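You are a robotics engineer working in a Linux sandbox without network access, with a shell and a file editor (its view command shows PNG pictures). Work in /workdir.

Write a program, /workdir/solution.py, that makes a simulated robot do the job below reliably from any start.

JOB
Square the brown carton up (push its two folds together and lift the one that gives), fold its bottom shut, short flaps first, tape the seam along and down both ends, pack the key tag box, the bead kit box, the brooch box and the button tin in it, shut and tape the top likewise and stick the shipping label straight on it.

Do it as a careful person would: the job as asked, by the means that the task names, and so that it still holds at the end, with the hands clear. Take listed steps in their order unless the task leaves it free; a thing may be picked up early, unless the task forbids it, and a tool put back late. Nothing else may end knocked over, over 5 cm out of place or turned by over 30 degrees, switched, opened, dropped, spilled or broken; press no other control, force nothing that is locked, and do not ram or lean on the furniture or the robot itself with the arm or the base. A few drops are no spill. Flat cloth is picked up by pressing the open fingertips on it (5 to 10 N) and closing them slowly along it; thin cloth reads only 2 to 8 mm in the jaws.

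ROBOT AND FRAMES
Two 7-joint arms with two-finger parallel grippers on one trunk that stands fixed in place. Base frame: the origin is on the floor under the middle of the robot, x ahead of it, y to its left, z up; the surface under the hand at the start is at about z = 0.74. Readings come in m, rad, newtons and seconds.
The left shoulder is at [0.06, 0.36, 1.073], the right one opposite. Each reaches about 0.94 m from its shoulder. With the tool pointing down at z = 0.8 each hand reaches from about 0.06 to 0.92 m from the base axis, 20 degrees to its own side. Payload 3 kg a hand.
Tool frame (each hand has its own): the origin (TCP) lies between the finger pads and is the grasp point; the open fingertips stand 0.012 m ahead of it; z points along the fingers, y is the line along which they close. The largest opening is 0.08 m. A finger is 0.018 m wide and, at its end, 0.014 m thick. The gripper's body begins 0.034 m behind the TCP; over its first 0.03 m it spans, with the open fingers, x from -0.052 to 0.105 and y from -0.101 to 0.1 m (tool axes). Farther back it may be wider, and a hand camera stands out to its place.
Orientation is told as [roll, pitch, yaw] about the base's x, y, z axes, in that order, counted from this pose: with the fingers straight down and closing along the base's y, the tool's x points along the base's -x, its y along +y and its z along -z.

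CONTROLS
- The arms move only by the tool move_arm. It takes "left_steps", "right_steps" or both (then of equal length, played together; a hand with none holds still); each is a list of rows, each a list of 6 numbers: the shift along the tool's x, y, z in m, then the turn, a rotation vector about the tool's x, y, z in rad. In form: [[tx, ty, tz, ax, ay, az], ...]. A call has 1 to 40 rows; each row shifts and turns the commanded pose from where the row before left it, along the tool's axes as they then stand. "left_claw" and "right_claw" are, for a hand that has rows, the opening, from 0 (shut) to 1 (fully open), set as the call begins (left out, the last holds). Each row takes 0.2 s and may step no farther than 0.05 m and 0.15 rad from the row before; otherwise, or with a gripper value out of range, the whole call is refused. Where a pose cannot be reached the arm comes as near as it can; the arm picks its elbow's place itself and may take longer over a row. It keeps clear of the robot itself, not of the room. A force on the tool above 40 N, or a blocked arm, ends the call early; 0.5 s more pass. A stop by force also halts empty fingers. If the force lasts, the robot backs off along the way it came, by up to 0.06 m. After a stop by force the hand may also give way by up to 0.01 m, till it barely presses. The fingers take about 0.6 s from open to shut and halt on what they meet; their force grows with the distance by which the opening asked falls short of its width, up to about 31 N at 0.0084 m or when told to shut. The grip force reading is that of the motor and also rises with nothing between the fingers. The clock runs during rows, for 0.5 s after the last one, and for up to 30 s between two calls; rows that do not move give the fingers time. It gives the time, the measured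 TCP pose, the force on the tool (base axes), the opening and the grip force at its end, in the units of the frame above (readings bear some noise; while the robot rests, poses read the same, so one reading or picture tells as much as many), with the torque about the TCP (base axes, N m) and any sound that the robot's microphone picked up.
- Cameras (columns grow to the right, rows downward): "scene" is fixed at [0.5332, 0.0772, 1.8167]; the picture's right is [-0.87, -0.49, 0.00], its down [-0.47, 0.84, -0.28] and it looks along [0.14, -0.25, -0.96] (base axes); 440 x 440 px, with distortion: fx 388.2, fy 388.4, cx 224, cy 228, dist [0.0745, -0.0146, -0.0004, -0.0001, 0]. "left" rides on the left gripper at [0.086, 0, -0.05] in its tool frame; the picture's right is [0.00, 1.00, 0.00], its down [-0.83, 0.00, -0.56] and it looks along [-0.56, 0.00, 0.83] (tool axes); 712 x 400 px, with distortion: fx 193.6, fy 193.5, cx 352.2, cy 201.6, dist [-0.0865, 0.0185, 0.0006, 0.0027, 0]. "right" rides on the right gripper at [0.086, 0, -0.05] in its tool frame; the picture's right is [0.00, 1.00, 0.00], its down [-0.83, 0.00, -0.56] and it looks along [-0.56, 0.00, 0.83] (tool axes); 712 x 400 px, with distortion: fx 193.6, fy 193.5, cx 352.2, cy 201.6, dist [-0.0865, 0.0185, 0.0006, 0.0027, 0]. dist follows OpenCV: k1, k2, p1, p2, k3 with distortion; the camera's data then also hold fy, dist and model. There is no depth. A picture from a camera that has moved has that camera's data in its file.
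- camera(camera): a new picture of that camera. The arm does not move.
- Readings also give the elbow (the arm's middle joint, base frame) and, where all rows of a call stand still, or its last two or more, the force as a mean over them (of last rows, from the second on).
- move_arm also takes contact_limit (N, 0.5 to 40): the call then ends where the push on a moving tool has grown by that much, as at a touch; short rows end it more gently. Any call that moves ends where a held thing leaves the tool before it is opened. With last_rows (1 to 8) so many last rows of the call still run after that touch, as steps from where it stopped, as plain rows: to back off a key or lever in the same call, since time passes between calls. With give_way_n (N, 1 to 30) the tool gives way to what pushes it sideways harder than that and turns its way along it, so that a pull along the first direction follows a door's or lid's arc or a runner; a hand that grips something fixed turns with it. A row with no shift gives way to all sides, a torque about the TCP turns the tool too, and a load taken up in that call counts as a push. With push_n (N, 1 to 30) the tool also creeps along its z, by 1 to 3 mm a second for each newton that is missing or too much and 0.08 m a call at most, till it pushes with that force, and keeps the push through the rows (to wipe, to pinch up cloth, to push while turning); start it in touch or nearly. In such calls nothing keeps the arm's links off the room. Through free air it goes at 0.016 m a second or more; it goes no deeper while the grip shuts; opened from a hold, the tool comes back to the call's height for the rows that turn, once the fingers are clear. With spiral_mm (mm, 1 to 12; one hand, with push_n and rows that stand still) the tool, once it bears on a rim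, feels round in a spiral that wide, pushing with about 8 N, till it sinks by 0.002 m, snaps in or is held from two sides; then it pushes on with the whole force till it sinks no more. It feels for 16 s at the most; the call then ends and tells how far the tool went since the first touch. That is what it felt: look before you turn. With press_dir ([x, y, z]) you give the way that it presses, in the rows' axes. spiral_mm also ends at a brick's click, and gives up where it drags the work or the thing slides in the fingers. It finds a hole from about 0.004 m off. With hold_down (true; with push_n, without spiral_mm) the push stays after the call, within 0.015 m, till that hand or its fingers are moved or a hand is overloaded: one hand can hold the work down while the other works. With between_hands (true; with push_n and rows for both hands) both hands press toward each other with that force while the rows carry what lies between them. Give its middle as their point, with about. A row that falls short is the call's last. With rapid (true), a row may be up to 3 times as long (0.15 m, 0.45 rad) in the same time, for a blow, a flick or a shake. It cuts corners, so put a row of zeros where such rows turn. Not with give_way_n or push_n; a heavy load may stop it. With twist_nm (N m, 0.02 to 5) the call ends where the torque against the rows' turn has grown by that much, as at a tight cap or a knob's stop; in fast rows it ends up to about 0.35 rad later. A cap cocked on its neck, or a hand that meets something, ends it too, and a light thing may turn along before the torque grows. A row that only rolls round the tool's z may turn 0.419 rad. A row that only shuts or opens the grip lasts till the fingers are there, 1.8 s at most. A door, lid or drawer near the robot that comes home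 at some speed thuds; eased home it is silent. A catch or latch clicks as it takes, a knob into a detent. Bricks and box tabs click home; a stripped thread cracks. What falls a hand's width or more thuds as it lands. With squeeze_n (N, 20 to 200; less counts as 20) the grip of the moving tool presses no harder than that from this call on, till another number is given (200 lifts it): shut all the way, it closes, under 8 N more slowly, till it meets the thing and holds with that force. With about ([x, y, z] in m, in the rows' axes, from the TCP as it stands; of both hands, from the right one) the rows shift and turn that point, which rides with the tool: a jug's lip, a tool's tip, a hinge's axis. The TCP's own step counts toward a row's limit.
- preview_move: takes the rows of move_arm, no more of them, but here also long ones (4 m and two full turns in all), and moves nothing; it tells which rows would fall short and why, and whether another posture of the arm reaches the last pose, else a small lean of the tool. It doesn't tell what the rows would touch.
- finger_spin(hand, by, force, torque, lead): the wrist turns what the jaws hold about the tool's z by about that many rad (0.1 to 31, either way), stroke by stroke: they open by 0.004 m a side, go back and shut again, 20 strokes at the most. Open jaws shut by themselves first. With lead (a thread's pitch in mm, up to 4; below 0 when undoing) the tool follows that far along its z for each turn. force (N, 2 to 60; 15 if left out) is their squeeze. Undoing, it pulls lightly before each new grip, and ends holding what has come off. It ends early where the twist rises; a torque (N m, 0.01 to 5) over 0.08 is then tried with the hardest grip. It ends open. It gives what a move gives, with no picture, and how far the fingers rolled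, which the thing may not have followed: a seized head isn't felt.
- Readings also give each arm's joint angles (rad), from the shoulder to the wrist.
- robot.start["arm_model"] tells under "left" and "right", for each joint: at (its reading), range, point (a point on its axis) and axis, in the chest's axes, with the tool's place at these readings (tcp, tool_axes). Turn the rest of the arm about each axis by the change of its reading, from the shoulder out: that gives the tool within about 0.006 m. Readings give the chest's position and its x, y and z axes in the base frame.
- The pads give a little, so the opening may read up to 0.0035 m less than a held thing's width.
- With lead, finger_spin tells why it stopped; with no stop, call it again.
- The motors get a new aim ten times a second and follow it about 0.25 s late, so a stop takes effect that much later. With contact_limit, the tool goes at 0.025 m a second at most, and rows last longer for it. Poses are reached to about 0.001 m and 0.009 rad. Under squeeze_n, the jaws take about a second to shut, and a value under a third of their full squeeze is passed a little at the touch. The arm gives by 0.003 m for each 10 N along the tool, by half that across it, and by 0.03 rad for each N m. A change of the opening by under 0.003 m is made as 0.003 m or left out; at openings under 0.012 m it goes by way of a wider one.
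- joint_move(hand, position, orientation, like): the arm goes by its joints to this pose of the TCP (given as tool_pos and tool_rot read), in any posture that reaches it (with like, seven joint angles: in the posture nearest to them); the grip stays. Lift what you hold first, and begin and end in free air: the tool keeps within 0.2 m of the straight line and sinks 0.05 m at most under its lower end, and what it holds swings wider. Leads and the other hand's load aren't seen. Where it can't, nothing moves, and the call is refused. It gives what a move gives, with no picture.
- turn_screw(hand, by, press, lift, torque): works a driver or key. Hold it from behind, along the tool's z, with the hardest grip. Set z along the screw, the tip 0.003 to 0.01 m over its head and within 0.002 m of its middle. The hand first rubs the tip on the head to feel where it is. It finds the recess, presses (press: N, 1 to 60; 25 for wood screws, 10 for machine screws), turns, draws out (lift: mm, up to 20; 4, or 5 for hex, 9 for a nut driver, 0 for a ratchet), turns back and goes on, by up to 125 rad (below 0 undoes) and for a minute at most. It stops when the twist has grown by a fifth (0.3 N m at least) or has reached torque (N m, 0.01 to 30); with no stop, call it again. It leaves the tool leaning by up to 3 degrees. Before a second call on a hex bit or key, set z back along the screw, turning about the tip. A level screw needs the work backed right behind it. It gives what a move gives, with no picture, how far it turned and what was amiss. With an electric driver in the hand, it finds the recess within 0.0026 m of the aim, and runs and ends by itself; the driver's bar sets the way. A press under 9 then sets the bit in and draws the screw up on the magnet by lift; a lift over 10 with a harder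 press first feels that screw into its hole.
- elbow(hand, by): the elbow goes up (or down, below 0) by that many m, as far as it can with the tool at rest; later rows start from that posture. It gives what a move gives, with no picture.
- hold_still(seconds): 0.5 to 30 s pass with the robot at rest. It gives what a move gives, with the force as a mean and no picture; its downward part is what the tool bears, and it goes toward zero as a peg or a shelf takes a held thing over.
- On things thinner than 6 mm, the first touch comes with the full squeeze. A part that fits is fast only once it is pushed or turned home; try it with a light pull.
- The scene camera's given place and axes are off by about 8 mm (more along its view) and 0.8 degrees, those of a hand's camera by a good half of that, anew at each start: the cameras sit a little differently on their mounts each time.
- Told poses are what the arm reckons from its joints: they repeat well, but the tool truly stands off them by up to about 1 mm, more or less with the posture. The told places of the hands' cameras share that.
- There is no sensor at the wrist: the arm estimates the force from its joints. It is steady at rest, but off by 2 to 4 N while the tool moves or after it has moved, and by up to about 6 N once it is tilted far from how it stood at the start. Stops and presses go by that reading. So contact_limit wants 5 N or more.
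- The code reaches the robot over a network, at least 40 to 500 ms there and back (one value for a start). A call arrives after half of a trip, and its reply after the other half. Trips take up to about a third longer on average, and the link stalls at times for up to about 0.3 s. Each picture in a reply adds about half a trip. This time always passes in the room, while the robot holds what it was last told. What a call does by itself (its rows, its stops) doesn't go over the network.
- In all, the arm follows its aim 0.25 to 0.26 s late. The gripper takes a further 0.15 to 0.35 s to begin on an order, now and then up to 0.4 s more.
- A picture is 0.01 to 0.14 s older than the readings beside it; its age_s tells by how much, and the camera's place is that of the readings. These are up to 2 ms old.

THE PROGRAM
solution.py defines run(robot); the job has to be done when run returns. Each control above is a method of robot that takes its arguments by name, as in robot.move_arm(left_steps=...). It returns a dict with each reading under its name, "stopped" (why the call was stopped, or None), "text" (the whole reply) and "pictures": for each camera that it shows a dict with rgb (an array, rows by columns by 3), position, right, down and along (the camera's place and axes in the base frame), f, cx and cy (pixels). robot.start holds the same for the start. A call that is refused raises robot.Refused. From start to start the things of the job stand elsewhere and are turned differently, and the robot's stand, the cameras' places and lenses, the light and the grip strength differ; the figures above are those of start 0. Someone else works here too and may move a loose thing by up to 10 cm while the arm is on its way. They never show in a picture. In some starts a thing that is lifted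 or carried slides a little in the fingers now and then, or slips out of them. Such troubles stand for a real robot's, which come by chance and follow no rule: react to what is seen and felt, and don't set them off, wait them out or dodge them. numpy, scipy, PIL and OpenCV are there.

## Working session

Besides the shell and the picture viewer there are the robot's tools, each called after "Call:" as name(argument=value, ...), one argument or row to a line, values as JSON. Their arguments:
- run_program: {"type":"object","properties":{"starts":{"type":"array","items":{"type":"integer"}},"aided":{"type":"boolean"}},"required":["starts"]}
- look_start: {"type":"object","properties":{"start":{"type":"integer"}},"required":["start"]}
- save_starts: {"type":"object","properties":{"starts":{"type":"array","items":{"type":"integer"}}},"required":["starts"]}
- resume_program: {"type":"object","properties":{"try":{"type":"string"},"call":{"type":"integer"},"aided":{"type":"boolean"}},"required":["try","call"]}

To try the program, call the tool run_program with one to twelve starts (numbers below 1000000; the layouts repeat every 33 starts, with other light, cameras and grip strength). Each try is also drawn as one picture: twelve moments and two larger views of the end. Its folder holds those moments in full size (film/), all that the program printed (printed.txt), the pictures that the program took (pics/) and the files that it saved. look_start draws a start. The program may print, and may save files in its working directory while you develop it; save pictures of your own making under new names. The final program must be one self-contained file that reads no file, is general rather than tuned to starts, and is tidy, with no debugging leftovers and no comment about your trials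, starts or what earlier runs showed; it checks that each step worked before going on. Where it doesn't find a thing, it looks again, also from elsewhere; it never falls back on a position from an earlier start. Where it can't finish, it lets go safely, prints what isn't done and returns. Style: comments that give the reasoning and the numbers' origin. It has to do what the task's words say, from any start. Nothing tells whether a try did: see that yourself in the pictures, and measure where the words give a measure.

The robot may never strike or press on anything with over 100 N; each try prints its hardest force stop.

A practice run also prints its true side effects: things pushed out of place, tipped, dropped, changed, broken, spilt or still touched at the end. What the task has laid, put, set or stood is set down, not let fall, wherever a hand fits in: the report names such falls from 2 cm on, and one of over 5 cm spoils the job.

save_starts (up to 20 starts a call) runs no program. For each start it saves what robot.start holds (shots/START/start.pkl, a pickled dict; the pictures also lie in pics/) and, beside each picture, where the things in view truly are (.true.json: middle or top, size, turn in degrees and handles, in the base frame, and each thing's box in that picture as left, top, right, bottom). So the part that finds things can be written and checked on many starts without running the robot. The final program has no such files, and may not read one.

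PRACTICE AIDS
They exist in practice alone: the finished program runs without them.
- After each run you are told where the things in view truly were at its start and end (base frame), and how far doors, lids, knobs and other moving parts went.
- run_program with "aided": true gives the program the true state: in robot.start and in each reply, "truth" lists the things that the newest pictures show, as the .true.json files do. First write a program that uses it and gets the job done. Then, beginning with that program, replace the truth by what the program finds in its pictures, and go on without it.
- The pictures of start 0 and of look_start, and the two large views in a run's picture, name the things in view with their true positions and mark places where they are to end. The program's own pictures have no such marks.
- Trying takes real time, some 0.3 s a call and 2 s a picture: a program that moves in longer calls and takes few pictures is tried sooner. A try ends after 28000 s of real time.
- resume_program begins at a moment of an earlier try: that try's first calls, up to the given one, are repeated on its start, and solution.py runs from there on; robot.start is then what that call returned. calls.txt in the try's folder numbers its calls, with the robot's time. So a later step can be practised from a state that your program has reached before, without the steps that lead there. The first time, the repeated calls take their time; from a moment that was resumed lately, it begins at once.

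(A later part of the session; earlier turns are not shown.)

```bash
cd /workdir; sed -n 1,520p src/e_job.py
```

```text
# ---------------------------------------------------------------- the job

# The hand's body just fits between the short flaps, so the goods go in a row across the middle, two high.
# For each: the grasp's offset and lean, which let the camera clear the near rim, then its y, what it lies on,
# and how high over that or over the table it is brought there.
PACKING = (('bead kit box', 0.029, 8, 0.03, None, 0.015), ('brooch box', 0, 12, -0.046, None, 0.019),
           ('key tag box', 0.029, 8, 0.031, 'bead kit box', 0.008), ('button tin', 0, 12, -0.045, 'brooch box', 0.008))


class Job:
    """The steps of the job. Each goes on from the state that it finds, so that it can be tried again."""

    def __init__(self, robot):
        self.robot, self.arms = robot, Arms(robot)
        self.mounts = {hand: np.zeros(6) for hand in HANDS}
        self.views = {hand: View(hand, robot.start['pictures'][hand], self.mounts) for hand in HANDS}      # the newest
        self.site = vec(0.62, -0.11)        # where both arms have most freedom for all that is done to the carton
        self.box, self.bottom = None, 0     # its frame, and how far the lower flaps are folded in
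        self.flaps, self.former = np.zeros(4), []       # the upper flaps' angles, and those that they may still have
        self.inside = {}                    # how much the open box showed of each of the goods' colours
        self.gun_state = 'at home'          # or 'in use', or 'astray'
        self.missed = []                    # grips on the fallen gun that have not worked
        self.half = {name: half for name, (_, half) in GOODS.items()}       # the goods' half sizes as they lie
        self.handled = None                 # the one of the goods that was gone for and isn't put down yet

    def steps(self):
        return (('looking at the table', self.survey), ('making room', self.make_room),
                ('squaring the carton up', self.square_up), ('standing it bottom up', self.stand_up),
                ('folding the bottom', self.fold), ('taping the bottom', self.tape),
                ('turning it over', self.turn_over), ('packing', self.pack), ('folding the top', self.fold),
                ('taping the top', self.tape), ('labelling', self.stick_label))

    def attempt(self, name, step):
        """Tries a step till it works, and gives whether it did. It bears with a dozen slips, or four other troubles."""
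        troubles = 0
        while troubles < 12:
            try:
                if troubles and self.box is not None:
                    self.measure_box()
                step()
                return True
            except Trouble as trouble:
                print('Trouble in %s: %s' % (name, trouble))
                troubles += 1 if isinstance(trouble, Slipped) else 3
                self.let_go()
        return False

    def let_go(self):
        """Puts down what the hands hold, and draws them back from what they touch."""
        arms = self.arms
        with suppress(Trouble):
            if arms.holds('right') and self.gun_state == 'in use':
                arms.move({'right': raised(arms.measured('right'), 0.08)}, step=0.01)
                self.put_gun()
        for hand in HANDS:
            with suppress(Trouble):
                if arms.holds(hand):
                    self.set_down([raised(arms.aim[hand], TABLE + 0.015 - arms.aim[hand][2, 3])], hand)
            if arms.aim[hand][2, 3] < SAFE_HEIGHT - 0.01:
                with suppress(Trouble):
                    arms.grip({hand: arms.width(hand) + 0.014})
                with suppress(Trouble):
                    back = backed(arms.aim[hand], 0.03)
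                    arms.move({hand: [back, raised(back, 0.06)]}, step=0.01)

    # ------------------------------------------------------------ looking and feeling

    def picture(self, hand):
        picture = self.robot.camera(camera=hand)['pictures'][hand]
        self.views[hand] = View(hand, picture, self.mounts, self.views[hand].table)
        return self.views[hand]

    def look(self, poses):
        with suppress(Hindered):        # a picture from wherever the hand has got to is of use as well
            self.arms.prepare_all({hand: [T] * 2 for hand, T in poses.items()}, self.site)
            self.arms.move(poses, opening={hand: 0.08 for hand in poses})
        return [self.picture(hand) for hand in poses]

    def retire(self, hand):
        """Takes a hand out of the other one's way, to where its camera still has the site in view."""
        watching = shifted(view_pose(vec(*self.site, ON_FLAPS), 55 * OUTWARD[hand]), (-0.08, -0.28 * OUTWARD[hand], 0))
        if distance(self.arms.aim[hand], watching) > 0.01:
            self.arms.prepare(hand, [watching] * 2)
            self.arms.grip({hand: 0.08})

    def seek(self, name, find, hands, near, round_by=0.):
        """Looks for a thing where it was last seen, and then from farther off and from other sides."""
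        for azimuths, away in (((-55, 55 + round_by), 0.42), ((-40, 40), 0.56), ((-95, 95), 0.5)):
            found = find(self.look({hand: view_pose(near[:3, 3], azimuths[HANDS.index(hand)], away) for hand in hands}))
            if found is not None:
                return found
        raise Trouble('the %s is not to be seen' % name)

    def locate(self, name, find, hand, places, away):
        """Looks round one place after the other for a thing that has fallen. What is seen far off the pictures'
        middle is looked at again."""
        for _ in range(6):
            place, *places = places
            found = find([self.look({hand: view_pose(vec(*place, TABLE + 0.04), azimuth * OUTWARD[hand], away)})[0]
                          for azimuth in (-20, 35, 90)], self.table)
            if found is not None and np.linalg.norm(found[:2, 3] - place) < 0.13:
                return found
            places = places + [place] if found is None else [found[:2, 3]] + places
        raise Trouble('the %s is not to be seen' % name)

    def approach(self, name, find, place, plan, avoid=()):
        """Brings the hands to the first poses of the paths plan(place), which are over the thing, and looks at
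        it again from there. If it has been moved, begins anew. Gives the thing's place."""
        for _ in range(4):
            paths = plan(place)
            self.arms.prepare_all(paths, self.site, avoid)
            self.arms.move({hand: path[0] for hand, path in paths.items()}, opening={hand: 0.08 for hand in paths})
            seen = find([self.picture(hand) for hand in paths])
            if seen is not None and distance(seen, place) < 0.012 and angle_between(seen, place) < 8:
                return seen
            place = self.seek(name, find, list(paths), place) if seen is None else seen
        raise Trouble('the %s does not stay in place' % name)

    def feel(self, hand, direction, force, give, reach):
        """Goes on in that direction till the hand pushes with `force`; `give` is how far it yields to a newton."""
        self.arms.move({hand: self.arms.aim[hand]}, dwell=1)
        free, gone = self.arms.force(hand), 0.
        for _ in range(20):
            missing = force - (free - self.arms.force(hand)) @ direction
            if abs(missing) < 1.5:
                return gone
            step = min(missing * give, 0.004)
            gone += step
            if gone > reach:
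                break
            self.arms.move({hand: shifted(self.arms.aim[hand], step * direction)}, dwell=2)
        raise Trouble('the %s hand feels nothing where the carton should be' % hand)

    def expect(self, flaps, angle):
        """Notes the angle at which those upper flaps are to rest. Till they are seen, they may also stand as before."""
        self.former.append(self.flaps)
        self.flaps = np.where([flap in flaps for flap in FLAPS], angle, self.flaps)

    def see_box(self, views):
        def on_its_side(floor, skew):
            return rolled(raised(floor, CARD / 2 + (SIDE - CARD / 2) * cosd(skew)), 90)
        if self.box[2, 2] < 0.5:
            found = find_carton(views, on_its_side, level(*self.box[:2, 3], TABLE, heading(self.box[:3, 0])),
                                [np.zeros(4)], [self.bottom] * 4)
            if found is None:
                return None
            if abs(found[1]) > 20:
                raise Trouble('the carton does not stay square')
            self.box = on_its_side(found[0], 0)
        else:
            found = find_carton(views, lambda box, skew: box, self.box, [self.flaps] + self.former, [self.bottom] * 4)
            if found is None:
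                return None
            # A flap that hasn't been bent yet stands more truly upright than it can be measured, a short one above all.
            self.box, self.flaps, self.former = found[0], found[2] * (np.abs(found[2]) > (25, 25, 9, 9)), []
        return self.box

    def measure_box(self, hands=HANDS):
        """The box is light and yields a little to every touch. A hand that is not named looks on from where it is.
        The right hand goes round with the box, to keep its end in view."""
        def find(views):
            return self.see_box(views + [self.picture(hand) for hand in HANDS if hand not in hands])
        round_by = np.clip(heading(self.box[:3, 0]) - WORK_YAW, 0, 35)
        return self.seek('carton', find, hands, raised(self.box, 0.02), round_by)

    def see_flat(self, views):
        return find_flat(views, self.table, self.flat)

    def survey(self):
        """Finds the things. The flat carton, seen from three sides by each hand, also shows how the cameras sit."""
        views = list(self.views.values())
        for x, away in ((0.65, 0.46), (0.58, 0.56)):
            for y, azimuth in ((0.3, 0), (0.05, 50), (0, 100)):
                views += self.look({hand: view_pose(vec(x, -0.15 - y * OUTWARD[hand], TABLE), azimuth * OUTWARD[hand], away)
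                                    for hand in HANDS})
            for hand in HANDS:
                self.mounts[hand] = np.r_[camera_shift([view for view in views if view.hand == hand]), 0, 0, 0]
            self.table = find_table(views)
            self.flat = find_flat(views, self.table)
            self.goods = {name: find_good(views, self.table, name, self.half[name]) for name in GOODS}
            self.gun, self.label = find_gun(views, self.table), find_label(views, self.table)
            things = {'flat carton': self.flat, 'tape gun': self.gun, 'label': self.label, **self.goods}
            missing = [name for name, place in things.items() if place is None]
            if not missing:
                break
        else:
            raise Trouble('not to be seen: ' + ', '.join(missing))
        columns = self.table[:, (GRID[0, :, 1] > -0.35) & (GRID[0, :, 1] < 0)]
        self.front = GRID[0, 0, 0] + CELL * np.median(columns.argmax(0))
        self.leaflet = find_leaflet(views, self.table, self.label)
        self.arms.fixtures = self.fixtures()

    # ------------------------------------------------------------ making room

    def fixtures(self):
        """What has to stay where it is, as boxes: the feeder, the gun and the leaflet."""
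        return [(self.label @ pose((0.014, 0, -0.04)), (0.071, 0.06, 0.04)),
                (self.gun @ pose((0.066, 0, 0)), (0.087, 0.0625, GUN_MIDDLE)),
                (self.gun @ pose(HANDLE), (0.0665, 0.012, 0.015))] + self.leaflet

    def bulk(self):
        """The standing box with its flaps, as a box."""
        return self.box, (END, SIDE, TOP + FLAP)

    def others(self, *names):
        """All that is on the table, as boxes, but for the named goods. The box's near flap may stand out."""
        carton = (self.flat, (0.187, 0.126, 0.008)) if self.box is None else (self.box, (END, SIDE + FLAP, TOP + FLAP))
        return self.fixtures() + [carton] + [(T, self.half[name]) for name, T in self.goods.items() if name not in names]

    def make_room(self):
        work, taping = work_points(), gun_points(tape_way(level(0, 0, ON_BOTTOM, TAPE_YAW))[0]) - 0.1 * UP

        def drawback(site):
            # The carton must stand on the table, and the left hand reaches 0.77 m with the fingers down.
            lack = (self.front + 0.095 - site[0], np.linalg.norm(site - SHOULDER['left'][:2]) - 0.77,
                    0.012 - clearance(work + (*site, 0), self.fixtures()),
                    0.012 - clearance(taping + (*site, 0), self.leaflet))
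            return 10 * np.maximum(lack, 0).sum() + np.linalg.norm(site - self.site)
        self.site = min((vec(x, y) for x in sweep(0.5, 0.7, 0.01) for y in sweep(-0.22, 0.02, 0.01)), key=drawback)
        self.settle()
        moved = []
        for _ in range(10):
            way = self.flat_way(self.flat)
            self.needed = np.vstack([np.vstack([work, taping]) + (*self.site, 0)]
                                    + [flat_points(T) for T in densify(way, 0.03, 10)])
            in_the_way = [name for name, place in self.goods.items()
                          if name not in moved and clearance(self.needed, [(place, self.half[name])]) < 0.02]
            if in_the_way:
                in_the_way.sort(key=lambda name: -self.grasps(name)[0][0])
                self.retire('right')
                self.put_aside(*in_the_way)
                moved.append(in_the_way[0])
            elif distance(self.flat, way[-1]) > 0.015 or angle_between(self.flat, way[-1]) > 6:
                self.drag()
            else:
                return
        raise Trouble('the flat carton does not come to its place')

    def flat_way(self, flat):
        """The shortest way to the site that keeps off the fixtures; it is turned at one place on the way."""
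        def drawback(way):
            lack = [0.015 - clearance(flat_points(T), self.fixtures()) for T in densify(way, 0.04, 15)]
            return 10 * np.maximum(lack, 0).sum() + sum(map(distance, way, way[1:]))
        places = [flat[:2, 3], self.site] + [(x, y) for x in self.front + sweep(0.09, 0.27, 0.03)
                                             for y in sweep(-0.28, 0, 0.035)]
        return min(([flat, level(*place, TABLE, heading(flat[:3, 0])), level(*place, TABLE, WORK_YAW),
                     level(*self.site, TABLE, WORK_YAW)] for place in places), key=drawback)

    def drag(self):
        """Both hands press on the flat carton with 10 N and take it along: they grip it better than the table."""
        def plan(flat):
            way = self.flat_way(flat)
            yaw = heading(flat[:3, 0])
            by = wrap(WORK_YAW - yaw)
            first = np.clip(np.mean(DRAG_RANGE) - by / 2, *DRAG_RANGE)
            last = np.clip(first + by, *DRAG_RANGE)
            # Where the left hand would have to stretch, both go toward it, as far as they stay on the carton.
            stretch = (SHOULDER['left'] - at(level(*flat[:3, 3], first), (-DRAG_REACH, 0, 0))) * (1, 1, 0)
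            room = np.maximum(vec(0.165, 0.105, 0) - DRAG_REACH * np.abs(turn(UP, first - yaw)[:, 0]), 0)
            aside = np.clip(max(0, np.linalg.norm(stretch) - 0.7) * unit(stretch) @ flat[:3, :3], -room, room)
            frames = [level(*(T[:3, 3] + turn(UP, yaw + now - first) @ aside), now)
                      for T, now in zip(way, (first, first, last, last))]
            frames = densify(frames if abs(last - first - by) < 1 else frames[:3], 0.05, 6)
            return {hand: [drag_pose(hand, frames[0], 0.1), drag_pose(hand, frames[0], 0.012)]
                    + [drag_pose(hand, T, -0.004) for T in frames] + [drag_pose(hand, frames[-1], 0.05)]
                    for hand in HANDS}
        paths = plan(self.approach('flat carton', self.see_flat, self.flat, plan))
        self.arms.move({hand: path[1] for hand, path in paths.items()}, opening={hand: 0 for hand in HANDS}, step=0.02)
        self.arms.move({hand: path[2] for hand, path in paths.items()}, step=0.005)
        self.flat = level(*self.site, TABLE, WORK_YAW)
        self.arms.move({hand: path[3:] for hand, path in paths.items()}, step=0.015, spin=5)
        self.flat = self.seek('flat carton', self.see_flat, HANDS, self.flat)

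    def grasps(self, name, choices=None):
        """Grasps on one of the goods, best first, each with its merit: room round the hand, and plainness."""
        half, rated = self.half[name], []
        spins = range(0, 360, 30 if name == 'button tin' else 180)
        offsets = (0, 0.02, -0.02) if half[0] > 0.04 else (0,)
        choices = choices or [(offset, depth, lean, tilt) for offset in offsets for depth in (0.018, 0.012)
                              for lean in (0, 20, -20) for tilt in (0, 12, -12, 22, -22)]
        things, points = self.others(name), hand_points(2 * half[1] + 0.016)
        for spin in spins:
            for offset, depth, lean, tilt in choices:
                grasp = grasp_pose(half, spin, offset, depth, lean, tilt)
                tool = self.goods[name] @ grasp
                room = min(clearance(at(tool, points), things), at(tool, points)[:, 2].min() - TABLE, 0.008)
                awkward = abs(lean) / 20 + abs(tilt) / 8 + abs(offset) / 0.02 + abs(depth - 0.018) / 0.01 + tool[0, 0]
                rated.append((room - 0.0007 * awkward, grasp))
        return sorted(rated, key=lambda entry: -entry[0])

    def best_grasp(self, name, choices, onward):
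        """The merit of the best grasp that the arm can make, the grasp and its path; onward(grasp) is what follows."""
        for merit, grasp in self.grasps(name, choices)[:40]:
            tool = self.goods[name] @ grasp
            path = [raised(tool, 0.075), tool, raised(tool, 0.06)] + onward(grasp)
            if self.arms.ease('left', path) > 0.1:
                return merit, grasp, path
        return -1, None, None

    def pick(self, name, choices, onward):
        """Takes one of the goods up with the left hand, and gives the grasp."""
        chosen, self.handled = [], name

        def find(views):
            found = find_good(views, self.table, name, self.half[name])
            if found is None:
                return None
            # Of the turns in which the thing looks the same, keep the one that it was known by.
            spin = wrap(heading(found[:3, 0]) - heading(self.goods[name][:3, 0]), 180) * (name != 'button tin')
            return level(*found[:3, 3], heading(self.goods[name][:3, 0]) + spin)

        def plan(place):
            self.goods[name] = place
            _, grasp, path = self.best_grasp(name, choices, onward)
            if grasp is None:
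                raise Trouble('the %s is out of reach' % name)
            chosen.append(grasp)
            return {'left': path}

        self.goods[name] = self.approach(name, find, self.goods[name], plan)
        tool = self.goods[name] @ chosen[-1]
        self.arms.move({'left': raised(tool, 0.03)}, opening={'left': 2 * self.half[name][1] + 0.016}, step=0.02)
        self.arms.move({'left': tool}, step=0.008)
        self.take_hold(name)
        self.arms.move({'left': raised(tool, 0.06)}, step=0.015)
        return chosen[-1]

    def take_hold(self, name):
        self.arms.grip({'left': 0}, squeeze_n=20)
        if abs(self.arms.width('left') - 2 * self.half[name][1]) > 0.006:
            raise Slipped('the %s is not in the hand' % name)

    def free_place(self, name, *following):
        """A place for one of the goods that is near by and leaves places for those that follow."""
        half = vec(0.045, 0.03, 0.017)      # the largest of the goods' sizes
        places = np.array([(x, y) for x in sweep(self.front + 0.06, 0.8, 0.015) for y in sweep(0.08, 0.46, 0.02)])
        around = np.array([(x, y, 0) for x in sweep(-0.045, 0.045, 0.015) for y in sweep(-0.03, 0.03, 0.015)])
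        hand = at(grasp_pose(self.half[name], 0, 0, 0.012), hand_points(0.076))

        def lack(place, things):
            # It must lie on the table, outside the room that the work needs, and be easy to take up again.
            good = level(*place, TABLE + half[2], 0)
            return np.maximum((0.1 * (not self.table[cell_of(place + (0, 0.055))]),
                               0.03 - clearance(self.needed, [(good, half)]),
                               0.012 - clearance(at(good, np.vstack([around, hand])), things),
                               np.linalg.norm(place - SHOULDER['left'][:2]) - 0.73), 0).sum()
        now, later = (np.array([lack(place, things) for place in places])
                      for things in (self.others(name), self.others(name, *following)))
        taken = np.maximum(0.105 - np.abs(places[:, None] - places).max(2), 0)

        def drawback(first):
            total, left = now[first], later + taken[first]
            for _ in following:
                total, left = total + left.min(), left + taken[left.argmin()]
            return 30 * total + np.linalg.norm(places[first] - self.goods[name][:2, 3])
        return places[min(range(len(places)), key=drawback)]

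    def put_aside(self, name, *following):
        half, others, place = self.half[name], self.others(name), self.free_place(name, *following)

        def goal(grasp):
            return min((level(*place, TABLE + half[2], yaw) for yaw in range(0, 360, 30 if name == 'button tin' else 180)),
                       key=lambda good: (good @ grasp)[0, 0])

        grasp = self.pick(name, None, lambda grasp: [raised(goal(grasp) @ grasp, 0.06), goal(grasp) @ grasp])
        # It is carried low, in case it slips, unless that takes it too near to the feeder.
        way = [raised(T, 0.06) for T in (self.goods[name], goal(grasp))]
        if min(clearance(np.vstack([block(T, 0, half), at(T @ grasp, hand_points(0.08))]), others)
               for T in densify(way)) < 0.015:
            way = [raised(T, 0.05) for T in way]
        self.arms.move({'left': [T @ grasp for T in way] + [raised(goal(grasp) @ grasp, 0.025)]}, step=0.03)
        self.set_down([raised(goal(grasp) @ grasp, -0.003)])
        self.goods[name], self.handled = goal(grasp), None
        self.arms.move({'left': raised(self.arms.aim['left'], 0.06)}, step=0.02)

    def settle(self):
        """Sees how the one of the goods has come to rest that was lost, and nudges it till it lies on the table.
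        The box is high enough to pack it on a narrow side, too."""
        name = self.handled
        if name not in self.goods:
            return
        half, near = GOODS[name][1], self.goods[name][:2, 3]
        self.retire('right')
        for _ in range(6):
            good = self.locate(name, partial(find_fallen_good, name=name), 'left', [near, self.site + (0, 0.25)], 0.34)
            up = np.abs(good[2, :3]).argmax()
            if abs(good[2, up]) > cosd(12) and good[2, 3] - TABLE - 0.012 < half[up] <= 0.03:
                order = ([2, 1, 0], [0, 2, 1], [0, 1, 2])[up]
                self.goods[name] = level(*good[:2, 3], TABLE + half[up], heading(good[:3, order[0]]))
                self.half[name], self.handled = half[order], None
                return
            near = self.nudge(name, good)
        raise Trouble('the %s does not lie flat' % name)

    def nudge(self, name, good):
        """Pushes near the top of a thing that stands on end, leans or lies on others. Gives where it should fall."""
        half, things = GOODS[name][1], self.others(name)
        corners = block(good, 0, half)
        height = max(corners[:, 2].max() - 0.012, TABLE + 0.02)

        def choice(way, yaw):
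            ahead = vec(cosd(way), sind(way), 0)
            reach = np.ptp(corners @ ahead) / 2 + 0.014
            first, last = (placed((*(good[:3, 3] + (gone - reach) * ahead)[:2], height), turn(UP, yaw) @ DOWN, FINGERTIP)
                           for gone in (-0.012, 0.05))
            fallen = level(*(good[:3, 3] + 0.055 * ahead)[:2], TABLE + half[2], heading(good[:3, 0]))
            room = (clearance(np.vstack([at(T, hand_points(0)) for T in densify([first, last])]), things),
                    clearance(block(fallen, 0, half), things), (fallen[0, 3] - self.front - 0.06) / 2)
            # It tips over most easily along its thin way.
            merit = 3 * min(room[0], 0.005) + np.minimum(room[1:], 0.02).sum() + 0.05 * abs(ahead @ good[:3, 2])
            return merit - 1e-5 * abs(yaw), [raised(first, 0.06), first, last, raised(last, 0.06)], fallen[:2, 3]
        for _, path, place in sorted((choice(way, yaw) for way in range(0, 360, 20) for yaw in (-90, -45, 0, 45)),
                                     key=lambda entry: -entry[0]):
            if self.arms.ease('left', path) > 0.1:
                self.arms.prepare('left', path)
                self.arms.move({'left': path[0]}, opening={'left': 0})
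                self.arms.move({'left': path[1:3]}, step=0.005, contact_limit=10)
                self.arms.move({'left': raised(self.arms.aim['left'], 0.06)}, step=0.015)
                return place
        raise Trouble('the %s is out of reach' % name)

    def set_down(self, path, hand='left'):
        self.arms.move({hand: path}, step=0.0025, contact_limit=6)
        self.arms.grip({hand: self.arms.width(hand) + 0.014})

    # ------------------------------------------------------------ the carton

    def square_up(self):
        if self.flat is None:
            return

        def plan(flat):
            stages = [fold_poses(flat, angle, 0.003) for angle in range(0, 136, 5)]
            return {hand: [raised(fold_poses(flat, 0, -0.012)[hand], 0.1)] + together(stages)[hand][:number]
                    for hand, number in (('left', 22), ('right', 28))}
        flat = self.approach('flat carton', self.see_flat, self.flat, plan)
        move, across = self.arms.move, flat[:3, 0]

        def lifted(press):
            poses = fold_poses(flat, 0, press)
            return {**poses, 'left': shifted(poses['left'], UP * 0.04 + across * 0.002)}

        def opened(angle, rise=0.):
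            return fold_poses(flat, angle, np.interp(angle, (14, 35), (0.009, 0.004)), rise)

        def right_alone(angles, press, down):
            return {'right': [fold_poses(flat, angle, press, down=down)['right'] for angle in angles]}

        beside = fold_poses(flat, 0, -0.012)
        move({hand: [raised(T, 0.03), raised(T, 0.004)] for hand, T in beside.items()},
             opening={hand: 0.04 for hand in HANDS}, step=0.012, dwell=1)
        move(beside, step=0.001)        # the fingertips come down to the table itself
        move(fold_poses(flat, 0, 0.007), step=0.002)
        # Lifting the left fold by 0.04 m while the folds are pushed together makes the tube spring open.
        move(lifted(0.007), step=0.006)
        # It takes up to 25 N and a moment. The arms give way, so 0.016 m on each side are about 31 N.
        move(lifted(0.016), step=0.001, dwell=8)
        move(together([opened(14, 10), opened(18, 5), opened(22)]), step=0.004)
        # From here on an open tube resists less and less.
        if move(together([opened(angle) for angle in range(25, 71, 5)]), step=0.01, spin=3, contact_limit=15):
            raise Trouble('the carton has not sprung open')
        move(together([fold_poses(flat, angle, 0.006, down=0.003) for angle in range(75, 106, 5)]), step=0.006)
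        # The creases spring back, so the right hand goes on alone to 137 degrees; then the tube rests square.
        move(right_alone([105], 0.006, 0.005), step=0.003)
        left = self.arms.aim['left']
        move({'left': [shifted(left, 0.02 * (UP - across)), shifted(left, 0.15 * UP - 0.13 * across)]}, step=0.02)
        move(right_alone(range(110, 131, 5), 0.002, 0.005), step=0.008)
        move(right_alone((135, 137), 0.002, 0.004), step=0.004)
        move(right_alone(range(130, 79, -5), 0, 0.003), step=0.012)
        self.flat, self.box = None, rolled(raised(flat, SIDE), 90)
        move({'right': shifted(self.arms.aim['right'], 0.03 * across + 0.06 * UP)}, step=0.01)
        self.measure_box()

    def roll(self, box, goal, along):
        """Clamps the box by its ends, gives it a quarter turn in the air and sets it down at `goal`."""
        paths = {}
        for hand in HANDS:
            choices = roll_paths(hand, box, goal, along)
            paths[hand] = choices[self.arms.easiest(hand, choices)]
        self.arms.prepare_all(paths, self.site)

        def go(part, **options):
            self.arms.move({hand: path[part] for hand, path in paths.items()}, **options)
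        go(0, opening={hand: 0.035 for hand in HANDS})
        go(1, step=0.006)
        go(slice(2, -2), step=0.02, spin=5)
        go(slice(-2, None), step=0.008)
        self.arms.move({hand: shifted(path[-1], 0.15 * UP + 0.02 * OUTWARD[hand] * goal[:3, 0])
                        for hand, path in paths.items()})

    def stand_up(self):
        if self.box[2, 2] < 0.5:
            goal = level(*self.site, ON_FLAPS, WORK_YAW)
            self.roll(self.box, goal, 0.02)
            self.box = goal
            self.measure_box()

    def turn_over(self):
        if not self.bottom:
            self.spin(WORK_YAW - heading(self.box[:3, 0]))
            goal = rolled(level(*self.site, TABLE + SIDE, WORK_YAW), 90)
            self.roll(rolled(self.box, 180), raised(goal, 0.002), -0.02)
            self.box, self.bottom, self.flaps = goal, 90, np.zeros(4)
            self.measure_box()
        if self.box[2, 2] < 0.5:
            goal = level(*self.site, ON_BOTTOM, WORK_YAW)
            self.roll(self.box, raised(goal, 0.003), 0.035)
            self.box = goal
            self.measure_box()

    def fold(self):
        self.retire('left')
        for number, flap in enumerate(FLAPS):
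            # The short flaps must lie under the long ones, and those must be alike, or pressing them shifts the box.
            short = FLAPS[flap][0]
            for tries in count():
                if self.flaps[number] >= (72 if short else 36):
                    break
```

```bash
cd /workdir; sed -n 520,915p src/e_job.py
```

```text
                    break
                if tries == 4:
                    raise Trouble('the %s flap does not stay down' % flap)
                self.arms.prepare('right', [flap_pose(self.box, flap, angle) for angle in (0, 45, 90, 0)])
                if short and self.flaps[number] > 30:
                    self.crease(flap)
                else:
                    self.stroke(flap, self.flaps[number])
                self.measure_box(['right'])

    def stroke(self, flap, seen):
        """Presses on a flap's edge and takes it round till it lies level. It springs half of the way back."""
        arms = self.arms
        for first in (seen, seen - 14, seen + 14):      # the fingertips are as wide as 14 degrees of the edge's way
            path = [flap_pose(self.box, flap, angle) for angle in sweep(first, 90, 6)]
            arms.move({'right': raised(path[0], 0.02)}, opening={'right': 0 if FLAPS[flap][0] else 0.05})
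            free = arms.force('right')[2]
            arms.move({'right': path[0]}, step=0.005)
            # An upright flap answers with 5 N or more; one that leans in gives way, but can't be missed.
            if seen > 25 or arms.force('right')[2] > free + 3:
                break
            arms.move({'right': raised(path[0], 0.02)})
        else:
            raise Trouble('the edge of the %s flap is not felt' % flap)
        self.expect([flap], 45)
        # A flap that has been bent the other way needs time to take the new bend.
        if arms.move({'right': path[1:]}, step=0.012, dwell=20 * bool(first), contact_limit=25):
            if flap == 'far':       # a short flap is in its way; inside the box's outline that doesn't show
                self.expect(['right', 'left'], 45)
            raise Trouble('the %s flap is blocked' % flap)
        back = [flap_pose(self.box, flap, angle) for angle in (78, 66, 54, 42, 30)]
        arms.move({'right': back + [raised(back[-1], 0.025)]}, step=0.02)

    def crease(self, flap):
        """Bends a short flap far into the box and pinches its crease, so that it stays down under the long ones."""
        def on_face(angles):
            # The inner finger presses, first with its outer edge and then with its inner one; the other passes the wall.
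            return [flap_pose(self.box, flap, angle, *((0.042, 0.036) if angle <= 90 else (0.028, 0.022)))
                    for angle in angles]
        move, first = self.arms.move, on_face([30])[0]
        move({'right': [raised(first, 0.05), first]}, opening={'right': 0.044}, step=0.02)
        move({'right': on_face([*sweep(36, 90, 9), 100, 110, 120])}, step=0.012)
        if self.arms.force('right')[2] > 20:
            raise Trouble('a finger has come down on the rim')
        self.flaps[list(FLAPS).index(flap)] = 88
        with suppress(Slipped):     # the flap passes between the fingers, which feels like a thing that is lost
            move({'right': raised(flap_pose(self.box, flap, 90, 0.0033), -0.0165)}, opening={'right': 0.012})
        self.robot.hold_still(seconds=5)
        move({'right': on_face([120])}, opening={'right': 0.044}, dwell=1)
        move({'right': on_face([100, 80, 60])}, step=0.02)

    def spin(self, by):
        """Slides the box round between both hands. They take it by its ends or its sides, as their range allows."""
        for _ in range(6):
            if abs(by) < 4:
                return
            yaw = heading(self.box[:3, 0])
            first = wrap(yaw - np.mean(SPIN_RANGE) + 5 * np.sign(by), 90) + np.mean(SPIN_RANGE) - 5 * np.sign(by)
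            reach = SIDE if round((first - yaw) / 90) % 2 else END
            part = np.clip(first + by, *SPIN_RANGE) - first
            way = [level(*(self.box[:2, 3] + share * (self.site - self.box[:2, 3])), self.box[2, 3], first + share * part)
                   for share in sweep(0, 1, 6 / abs(part))]

            def both(frames, beyond, height=0.):
                return {hand: [raised(spin_pose(hand, frame, reach + beyond), height) for frame in frames] for hand in HANDS}
            self.arms.prepare_all({hand: both(way[:1], 0.04, 0.1)[hand] + both(way, 0)[hand] for hand in HANDS}, self.site)
            self.arms.move(both(way[:1], 0.01, 0.07), opening={hand: 0.06 for hand in HANDS})
            self.arms.move(both(way[:1], 0.01), step=0.012)
            self.arms.move(both(way[:1], -0.005), step=0.005)
            self.arms.move(both(way, -0.005), step=0.02, spin=6)
            self.arms.move(both(way[-1:], 0.01), step=0.01)
            self.arms.move(both(way[-1:], 0.015, 0.07), step=0.015)
            # The box's x stays toward the right hand, so a half turn swaps the flaps' names.
            self.box = level(*way[-1][:3, 3], wrap(yaw + part + 90, 180) - 90)
            if abs(wrap(yaw + part + 90)) > 90:
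                self.flaps = self.flaps[[1, 0, 3, 2]]
            by -= part + wrap(heading(self.measure_box()[:3, 0]) - yaw - part, 180)
        raise Trouble('the carton does not turn')

    # ------------------------------------------------------------ tape

    def tape(self):
        """The wrist can't take the gun round both corners, so each half is taped from its own end, overlapping."""
        if self.gun_state != 'at home':
            self.fetch_gun()
            self.measure_box()
        for tries in count():
            bare = [hand for hand in HANDS if not taped(self.views.values(), self.box, OUTWARD[hand])]
            if not bare:
                return
            if tries == 3:
                raise Trouble('the tape does not hold')
            self.spin(TAPE_YAW - heading(self.box[:3, 0]) - 180 * ('right' not in bare))
            self.arms.prepare('right', [raised(self.gun, 0.17) @ GUN_GRIP, self.gun @ GUN_GRIP])
            self.arms.prepare('left', [hold_pose(self.box, 0.08), hold_pose(self.box, 0)])
            self.arms.move({'left': hold_pose(self.box, 0.07)}, opening={'left': 0.08})
            self.arms.move({'left': hold_pose(self.box, -0.007)}, step=0.008)
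            self.take_gun()
            self.run_tape()
            self.put_gun()
            self.arms.move({'left': hold_pose(self.box, 0.07)}, step=0.015)
            self.retire('left')
            self.measure_box(['right'])

    def ways_to_tape(self, gun):
        """The gun is lifted, swung round over free table and tipped on its edge on the way to the box."""
        work = tape_way(self.box)
        ways = [[raised(gun, 0.27), level(0.7, -0.45, 1.08, heading(gun[:3, 0]) + by),
                 raised(work[0], max(0, 1.05 - (work[0] @ GUN_GRIP)[2, 3]))] for by in (-70, -35, 0, 30, 60)]
        return [[T @ GUN_GRIP for T in way + work + way[::-1]] for way in ways]

    def take_gun(self):
        """Takes the gun up and brings it over the box's end, by the easiest of the ways."""
        chosen = []

        def plan(gun):
            tool = gun @ GUN_GRIP
            paths = [[raised(tool, 0.17), tool] + way + [tool] for way in self.ways_to_tape(gun)]
            chosen[:] = paths[self.arms.easiest('right', paths)]
            return {'right': chosen}
        gun = self.approach('tape gun', lambda views: find_gun(views, self.table), self.gun, plan)
        if distance(gun, self.gun) > 0.025:
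            self.gun = gun      # someone has given it another place
        self.grip_gun(gun @ GUN_GRIP, 'in use')
        self.arms.move({'right': chosen[2:5]}, step=0.03, spin=6)
        self.arms.swivel('right', chosen[5:-3])

    def grip_gun(self, tool, state):
        self.arms.move({'right': backed(tool, 0.06)}, opening={'right': 0.08})
        self.arms.move({'right': tool}, step=0.012)
        self.gun_state = state
        self.arms.grip({'right': 0}, squeeze_n=200)
        if not self.arms.holds('right'):
            raise Trouble('the tape gun is not in the hand')
        self.arms.move({'right': raised(tool, 0.03)}, step=0.01)

    def run_tape(self):
        way, along, arms = [gun @ GUN_GRIP for gun in tape_way(self.box)], self.box[:3, 0], self.arms
        arms.sounds = ''
        # The tape's end takes from about 6 N on, and then the tape is heard coming off the roll.
        for force in (8, 11, 14):
            arms.move({'right': way[:2]}, step=0.02)
            self.feel('right', -along, force, 0.0007, 0.03)
            arms.move({'right': raised(arms.aim['right'], 0.047)}, step=0.005)
            if 'rip' in arms.sounds:
                break
            arms.move({'right': shifted(arms.aim['right'], 0.03 * along)}, step=0.01)
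        else:
            raise Trouble('the tape does not take')
        arms.move({'right': way[2:5]}, step=0.012, spin=5)
        self.feel('right', -UP, 8, 0.0004, 0.02)
        self.expect(FLAPS, 90)
        arms.move({'right': shifted(arms.aim['right'], -along * (END + 0.003))}, step=0.008)
        arms.move({'right': [raised(arms.aim['right'], 0.02), way[-1]]}, step=0.015)

    def put_gun(self):
        """Goes back by a way that the arm can follow from its present posture, or else changes that."""
        arms, tool = self.arms, self.gun @ GUN_GRIP
        ways = [way[-3:] for way in self.ways_to_tape(self.gun)]
        if distance(arms.aim['right'], tool) < 0.3:
            ways = [[raised(tool, max(0.1, arms.aim['right'][2, 3] - tool[2, 3]))]]
        with suppress(Hindered):
            arms.move({'right': max(ways, key=lambda way: arms.ease_now('right', way + [tool]))}, step=0.03, spin=6)
            arms.swivel('right', [tool])
        if angle_between(arms.aim['right'], tool) > 1 or arms.ease_now('right', [tool]) < 0:
            arms.prepare('right', [raised(tool, 0.17), tool])
        arms.move({'right': [raised(tool, 0.1), raised(tool, 0.015)]}, step=0.02)
        self.set_down([raised(tool, -0.002)], 'right')
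        self.gun_state = 'at home'
        arms.move({'right': raised(tool, 0.15)}, opening={'right': 0.05}, step=0.02)

    def fetch_gun(self):
        """Brings the gun back from wherever and however it has fallen, till it is seen lying in its place."""
        arms, near = self.arms, at(self.box, (0.3, 0, 0))[:2]
        # Here it swings round clear of everything, and at this heading the arm can tip it up farthest.
        spare = level(self.front + 0.2, -0.48, TABLE + GUN_MIDDLE, -90)
        self.retire('left')
        for _ in range(8):
            gun = self.locate('tape gun', find_fallen_gun, 'right', [near, self.gun[:2, 3], self.site], 0.46)
            if distance(gun, self.gun) < 0.015 and angle_between(gun, self.gun) < 10:
                self.gun_state = 'at home'
                return
            path = self.way_home(gun, spare)
            if path is None:
                self.rake(gun, unit((spare - gun)[:3, 3] * (1, 1, 0)))
                near = self.arms.aim['right'][:2, 3]
                continue
            self.missed.append(inv(gun) @ path[1])
            arms.prepare('right', path, [self.bulk()])
            arms.move({'right': path[0]})
            self.grip_gun(path[1], 'astray')
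            self.missed = []
            arms.move({'right': path[2:-2] + [raised(path[-2], 0.02)]}, step=0.025, spin=6)
            self.set_down([raised(path[-2], -0.015)], 'right')
            near = (path[-2] @ inv(path[1]) @ gun)[:2, 3]
            arms.move({'right': path[-1]}, opening={'right': 0.08}, step=0.01)
        raise Trouble('the tape gun does not come back to its place')

    def way_home(self, gun, spare):
        """The hand's path with the fallen gun, if there is one. It is carried low unless something is in the way."""
        things = self.leaflet + [(raised(self.box, -FLAP), (END, SIDE, TOP + FLAP)), (pose(), (2, 2, TABLE))]

        def room(tools):
            return clearance(np.vstack([at(T, hand_points(0.08)) for T in tools]), things)

        def drawback(choice):
            # Best are a flat laying down, a grip near the roll's middle and an upright hand.
            grip, laid = choice
            return (laid[2, 3] - 0.1 * laid[2, 2] + 0.3 * np.linalg.norm(grip[:3, 3] - ROLL) + 0.03 * (gun @ grip)[2, 2]
                    + sum(np.allclose(grip, missed) for missed in self.missed))

        def descent(grip):
            return hand_boxes(densify([Arms.overhead('right', backed(gun @ grip, 0.08)), backed(gun @ grip, 0.08)]))
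        grips = [grip for grip in gun_grips() if clearance(gun_points(gun), descent(grip)) > 0]
        choices = [(grip, laid) for grip, laid in product(grips, laying_poses(self.gun, spare))
                   if (laid @ grip)[2, 2] < 0
                   and room([backed(T @ grip, back) for T in (gun, laid) for back in (0, 0.06)]) > 0.003]
        for grip, laid in sorted(choices, key=drawback):
            for height in (max(gun[2, 3], laid[2, 3]) + 0.04, 1.02):
                way = [pose((*place[:2, 3], height), T[:3, :3])
                       for place, T in ((gun, gun), (spare, gun), (spare, laid), (laid, laid))]
                path = [backed(gun @ grip, 0.08)] + [T @ grip for T in [gun, *way, laid]] + [backed(laid @ grip, 0.06)]
                free = min(room(densify(path[2:-2])), clearance(np.vstack([gun_points(T) for T in densify(way)]), things))
                if free > -0.005 and self.arms.ease('right', path, [self.bulk()]) > 0.1:
                    return path
        return None

    def rake(self, gun, way):
        """Draws the gun nearer by pressing on its roll. A leaning hand reaches 0.13 m farther than an upright one."""
        top = vec(*at(gun, ROLL)[:2], gun_shape(gun)[1][:, 2].max())
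        touch = placed(top, leaning(40, unit((top - SHOULDER['right'])[:2])), TIP)
        path = [shifted(touch, 0.06 * (UP + way)), raised(touch, 0.02), raised(touch, 0.005)]
        self.arms.prepare('right', path + [shifted(touch, 0.1 * way)], [self.bulk()])
        self.arms.move({'right': path}, opening={'right': 0}, step=0.015)
        self.feel('right', -UP, 10, 0.0004, 0.025)
        nearer = shifted(self.arms.aim['right'], 0.1 * way)
        self.arms.move({'right': [nearer, raised(nearer, 0.05)]}, step=0.008)

    # ------------------------------------------------------------ packing

    def bend_near_flap(self, there, back, opening):
        """The left hand takes the near flap along one path and lets it go along the other, while the right
        hand holds the box by pressing on the right flap's edge."""
        move, brace = self.arms.move, [brace_pose(self.box, height) for height in (0.03, 0.004)]
        self.retire('left')
        self.arms.prepare('right', brace, hand_boxes([Arms.overhead('left', there[0])] + there[::4] + back[::4]))
        move({'right': brace}, opening={'right': 0.07}, step=0.02)
        self.feel('right', -UP, 20, 0.0004, 0.022)
        self.arms.prepare('left', there + back)
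        move({'left': there[0]}, opening={'left': opening}, step=0.03)
        move({'left': there[1:]}, step=0.007, dwell=25)
        move({'left': back}, step=0.015)
        self.retire('left')
        move({'right': brace_pose(self.box, 0.04)}, step=0.015)
        self.measure_box()

    def pack(self):
        if self.goods and self.flaps[3] > -55:
            # Bent to 125 degrees outward, the near flap rests about 70 degrees open.
            out = [opening_pose(self.box, angle) for angle in sweep(self.flaps[3], -125, 7)]
            back = [opening_pose(self.box, angle) for angle in sweep(-125, -75, 7)]
            self.expect(['near'], -72)
            self.bend_near_flap([raised(out[0], 0.025)] + out, back + [raised(back[-1], 0.05)], 0.04)
            if self.flaps[3] > -55:
                raise Trouble('the near flap does not stay open')
        if self.goods:
            self.look_into_box()
            self.settle()
        for name, *how in PACKING:
            if name in self.goods:
                self.put_in(name, *how)
                self.look_into_box()
                if name in self.goods:
                    raise Trouble('the %s is not in the box' % name)
        if self.flaps[3] < -35:
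            angles = sweep(self.flaps[3] - 30, 10, 10)
            under = raising_pose(self.box, angles[0], 0.11)
            self.expect(['near'], -17)
            self.bend_near_flap([raised(under, 0.12), under] + [raising_pose(self.box, angle) for angle in angles],
                                [raising_pose(self.box, angle) for angle in sweep(10, -40, 10)]
                                + [raising_pose(self.box, -40, 0.13)], 0)
            if self.flaps[3] < -35:
                raise Trouble('the near flap does not stay up')

    def look_into_box(self):
        """Strikes off the next of the goods if its colour has come into the box. Each shows 600 square mm or more."""
        self.retire('right')
        views = self.look({'left': view_pose(self.box[:3, 3], -55, 0.3, 0)}) + [self.picture('right')]
        if self.see_box(views) is None:
            raise Trouble('the carton is not in its place')
        name, before = next(iter(self.goods)), self.inside
        self.inside = {name: in_box(views[0], self.box, name) for name in self.goods}
        if before and self.inside[name] > before[name] + 250:
            del self.goods[name]

    def put_in(self, name, offset, lean, y, beneath, gap):
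        height = gap + self.half[name][2] + (2 * self.half[beneath][2] if beneath else 0)

        def way_in(grasp):
            # It rises over the flaps, and toward the robot where the hand would have to stretch. It goes down
            # 0.015 m short of the far wall, whose flap stands upright, and on till it touches.
            short, tool = min(y, 0.012), self.goods[name] @ grasp
            places = [packing_pose(self.box, *place) for place in
                      ((short, 0.24), (short, height + 0.004), (y, height), (y, 0.016))]
            spins = [level(0, 0, 0, spin) @ grasp for spin in range(0, 360, 30 if name == 'button tin' else 180)]
            return [shifted(tool, (-0.05 * (tool[0, 3] > 0.7), 0, 0.22))] + [
                min((place @ spin for spin in spins), key=lambda T: T[:3, 0] @ self.box[:3, 1]) for place in places]
        choices, move = [(offset, 0.012, lean, 0)], self.arms.move
        if self.best_grasp(name, choices, way_in)[0] < 0:
            self.put_aside(name)
        risen, over, *way = way_in(self.pick(name, choices, way_in))
        move({'left': [risen, over]}, step=0.03)
        while True:
            try:
                move({'left': raised(way[0], 0.03)}, step=0.015)
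                self.set_down(way)
                break
            except Slipped:     # it has fallen straight down, and is taken up from there to be laid in its place
                move({'left': raised(way[0], 0.03)}, opening={'left': 0.08}, step=0.015, dwell=2)
                move({'left': raised(way[0], -0.012)}, step=0.0025, contact_limit=6)
                self.take_hold(name)
        free = raised(self.arms.aim['left'], 0.015)
        move({'left': [free, raised(way[0], free[2, 3] - way[0][2, 3]), raised(over, -0.04)]}, step=0.015)

    # ------------------------------------------------------------ the label

    def clear_feeder(self):
        """Turns the box for the label, and slides it out of the way of the hand that takes that off the feeder."""
        needed = np.vstack([at(T, hand_points(0.05)) for slant in SLANTS for T in peel_path(self.label, slant)[:4]])

        def drawback(site):
            box = level(*site, ON_BOTTOM, LABEL_YAW)
            moved = np.vstack([block(T, 0, (END, SIDE, TOP)) for T in densify([self.box, box])]
                              + [at(spin_pose(hand, box, END + 0.01), hand_points(0.06)) for hand in HANDS])
            lack = (self.front + 0.095 - site[0], 0.015 - clearance(needed, [(box, (END, SIDE, TOP))]),
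                    0.012 - clearance(moved, self.fixtures()))
            return 10 * np.maximum(lack, 0).sum() + np.linalg.norm(site - (0.59, -0.15))
        self.site = min((vec(x, y) for x in sweep(0.5, 0.66, 0.02) for y in sweep(-0.28, 0.06, 0.02)), key=drawback)
        self.spin(LABEL_YAW - heading(self.box[:3, 0]))

    def stick_label(self):
        if self.label is not None:
            self.clear_feeder()
            self.lay_label()
        self.retire('left')
        self.measure_box(['right'])
        goal = self.box @ LABEL_GOAL
        label = find_stuck_label(list(self.views.values()), goal)
        self.retire('right')
        if label is None or distance(label, goal) > 0.02 or angle_between(label, goal) > 6:
            raise Trouble('the label does not lie straight on the box')

    def lay_label(self):
        goal, avoid, chosen = self.box @ LABEL_GOAL, [(self.box, (END, SIDE, TOP))], []

        def plan(label):
            paths = [peel_path(label, slant) + lay_path(goal, slant) for slant in SLANTS]
            best = self.arms.easiest('left', paths, avoid, enough=0.3)
            chosen.append(SLANTS[best])
            return {'left': paths[best]}
        self.retire('right')
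        self.label = self.approach('label', lambda views: find_label(views, self.table), self.label, plan, avoid)
        move, peel, lay = self.arms.move, peel_path(self.label, chosen[-1]), lay_path(goal, chosen[-1])
        move({'left': peel[:2]}, opening={'left': 0.05}, step=0.02)
        move({'left': peel[2:4]}, step=0.006)
        with suppress(Trouble):     # the jolt of the fingers' meeting may count as a blow
            self.arms.grip({'left': 0}, squeeze_n=200)
        move({'left': peel[4:]}, opening={'left': 0}, step=0.006)
        if on_feeder(self.picture('left'), self.label):
            raise Trouble('the label has stayed on the feeder')
        self.label = None
        move({'left': lay[:2]}, step=0.02)
        move({'left': lay[2:-2]}, step=0.005)
        # The right hand holds the label down while the left one draws its fingers off, and then presses it all on.
        self.arms.prepare('right', [rub_pose(goal, 0.16, 0.06), rub_pose(goal, 0.04, 0)], hand_boxes(lay[-3:]))
        move({'right': rub_pose(goal, 0.16, 0.06)}, opening={'right': 0.04})
        move({'right': [rub_pose(goal, 0.04, 0.03), rub_pose(goal, 0.04, 0.005)]}, step=0.012)
        height = 0.005 - self.feel('right', -UP, 7, 0.0004, 0.02)
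        self.arms.grip({'left': 0.012})
        move({'left': lay[-2]}, step=0.004)
        move({'left': lay[-1]}, step=0.015)
        self.retire('left')
        presses = [rub_pose(goal, x, z) for x in sweep(0.02, -0.048, 0.018) for z in (0.012, height, height, 0.012)]
        move({'right': [rub_pose(goal, 0.04, 0.012)] + presses}, step=0.006)


def run(robot):
    job = Job(robot)
    steps = job.steps()
    for number, (name, step) in enumerate(steps):
        if not job.attempt(name, step):
            print('Not done: %s.' % ', '.join(name for name, _ in steps[number:]))
            return
    print('The carton is packed, taped and labelled.')
```

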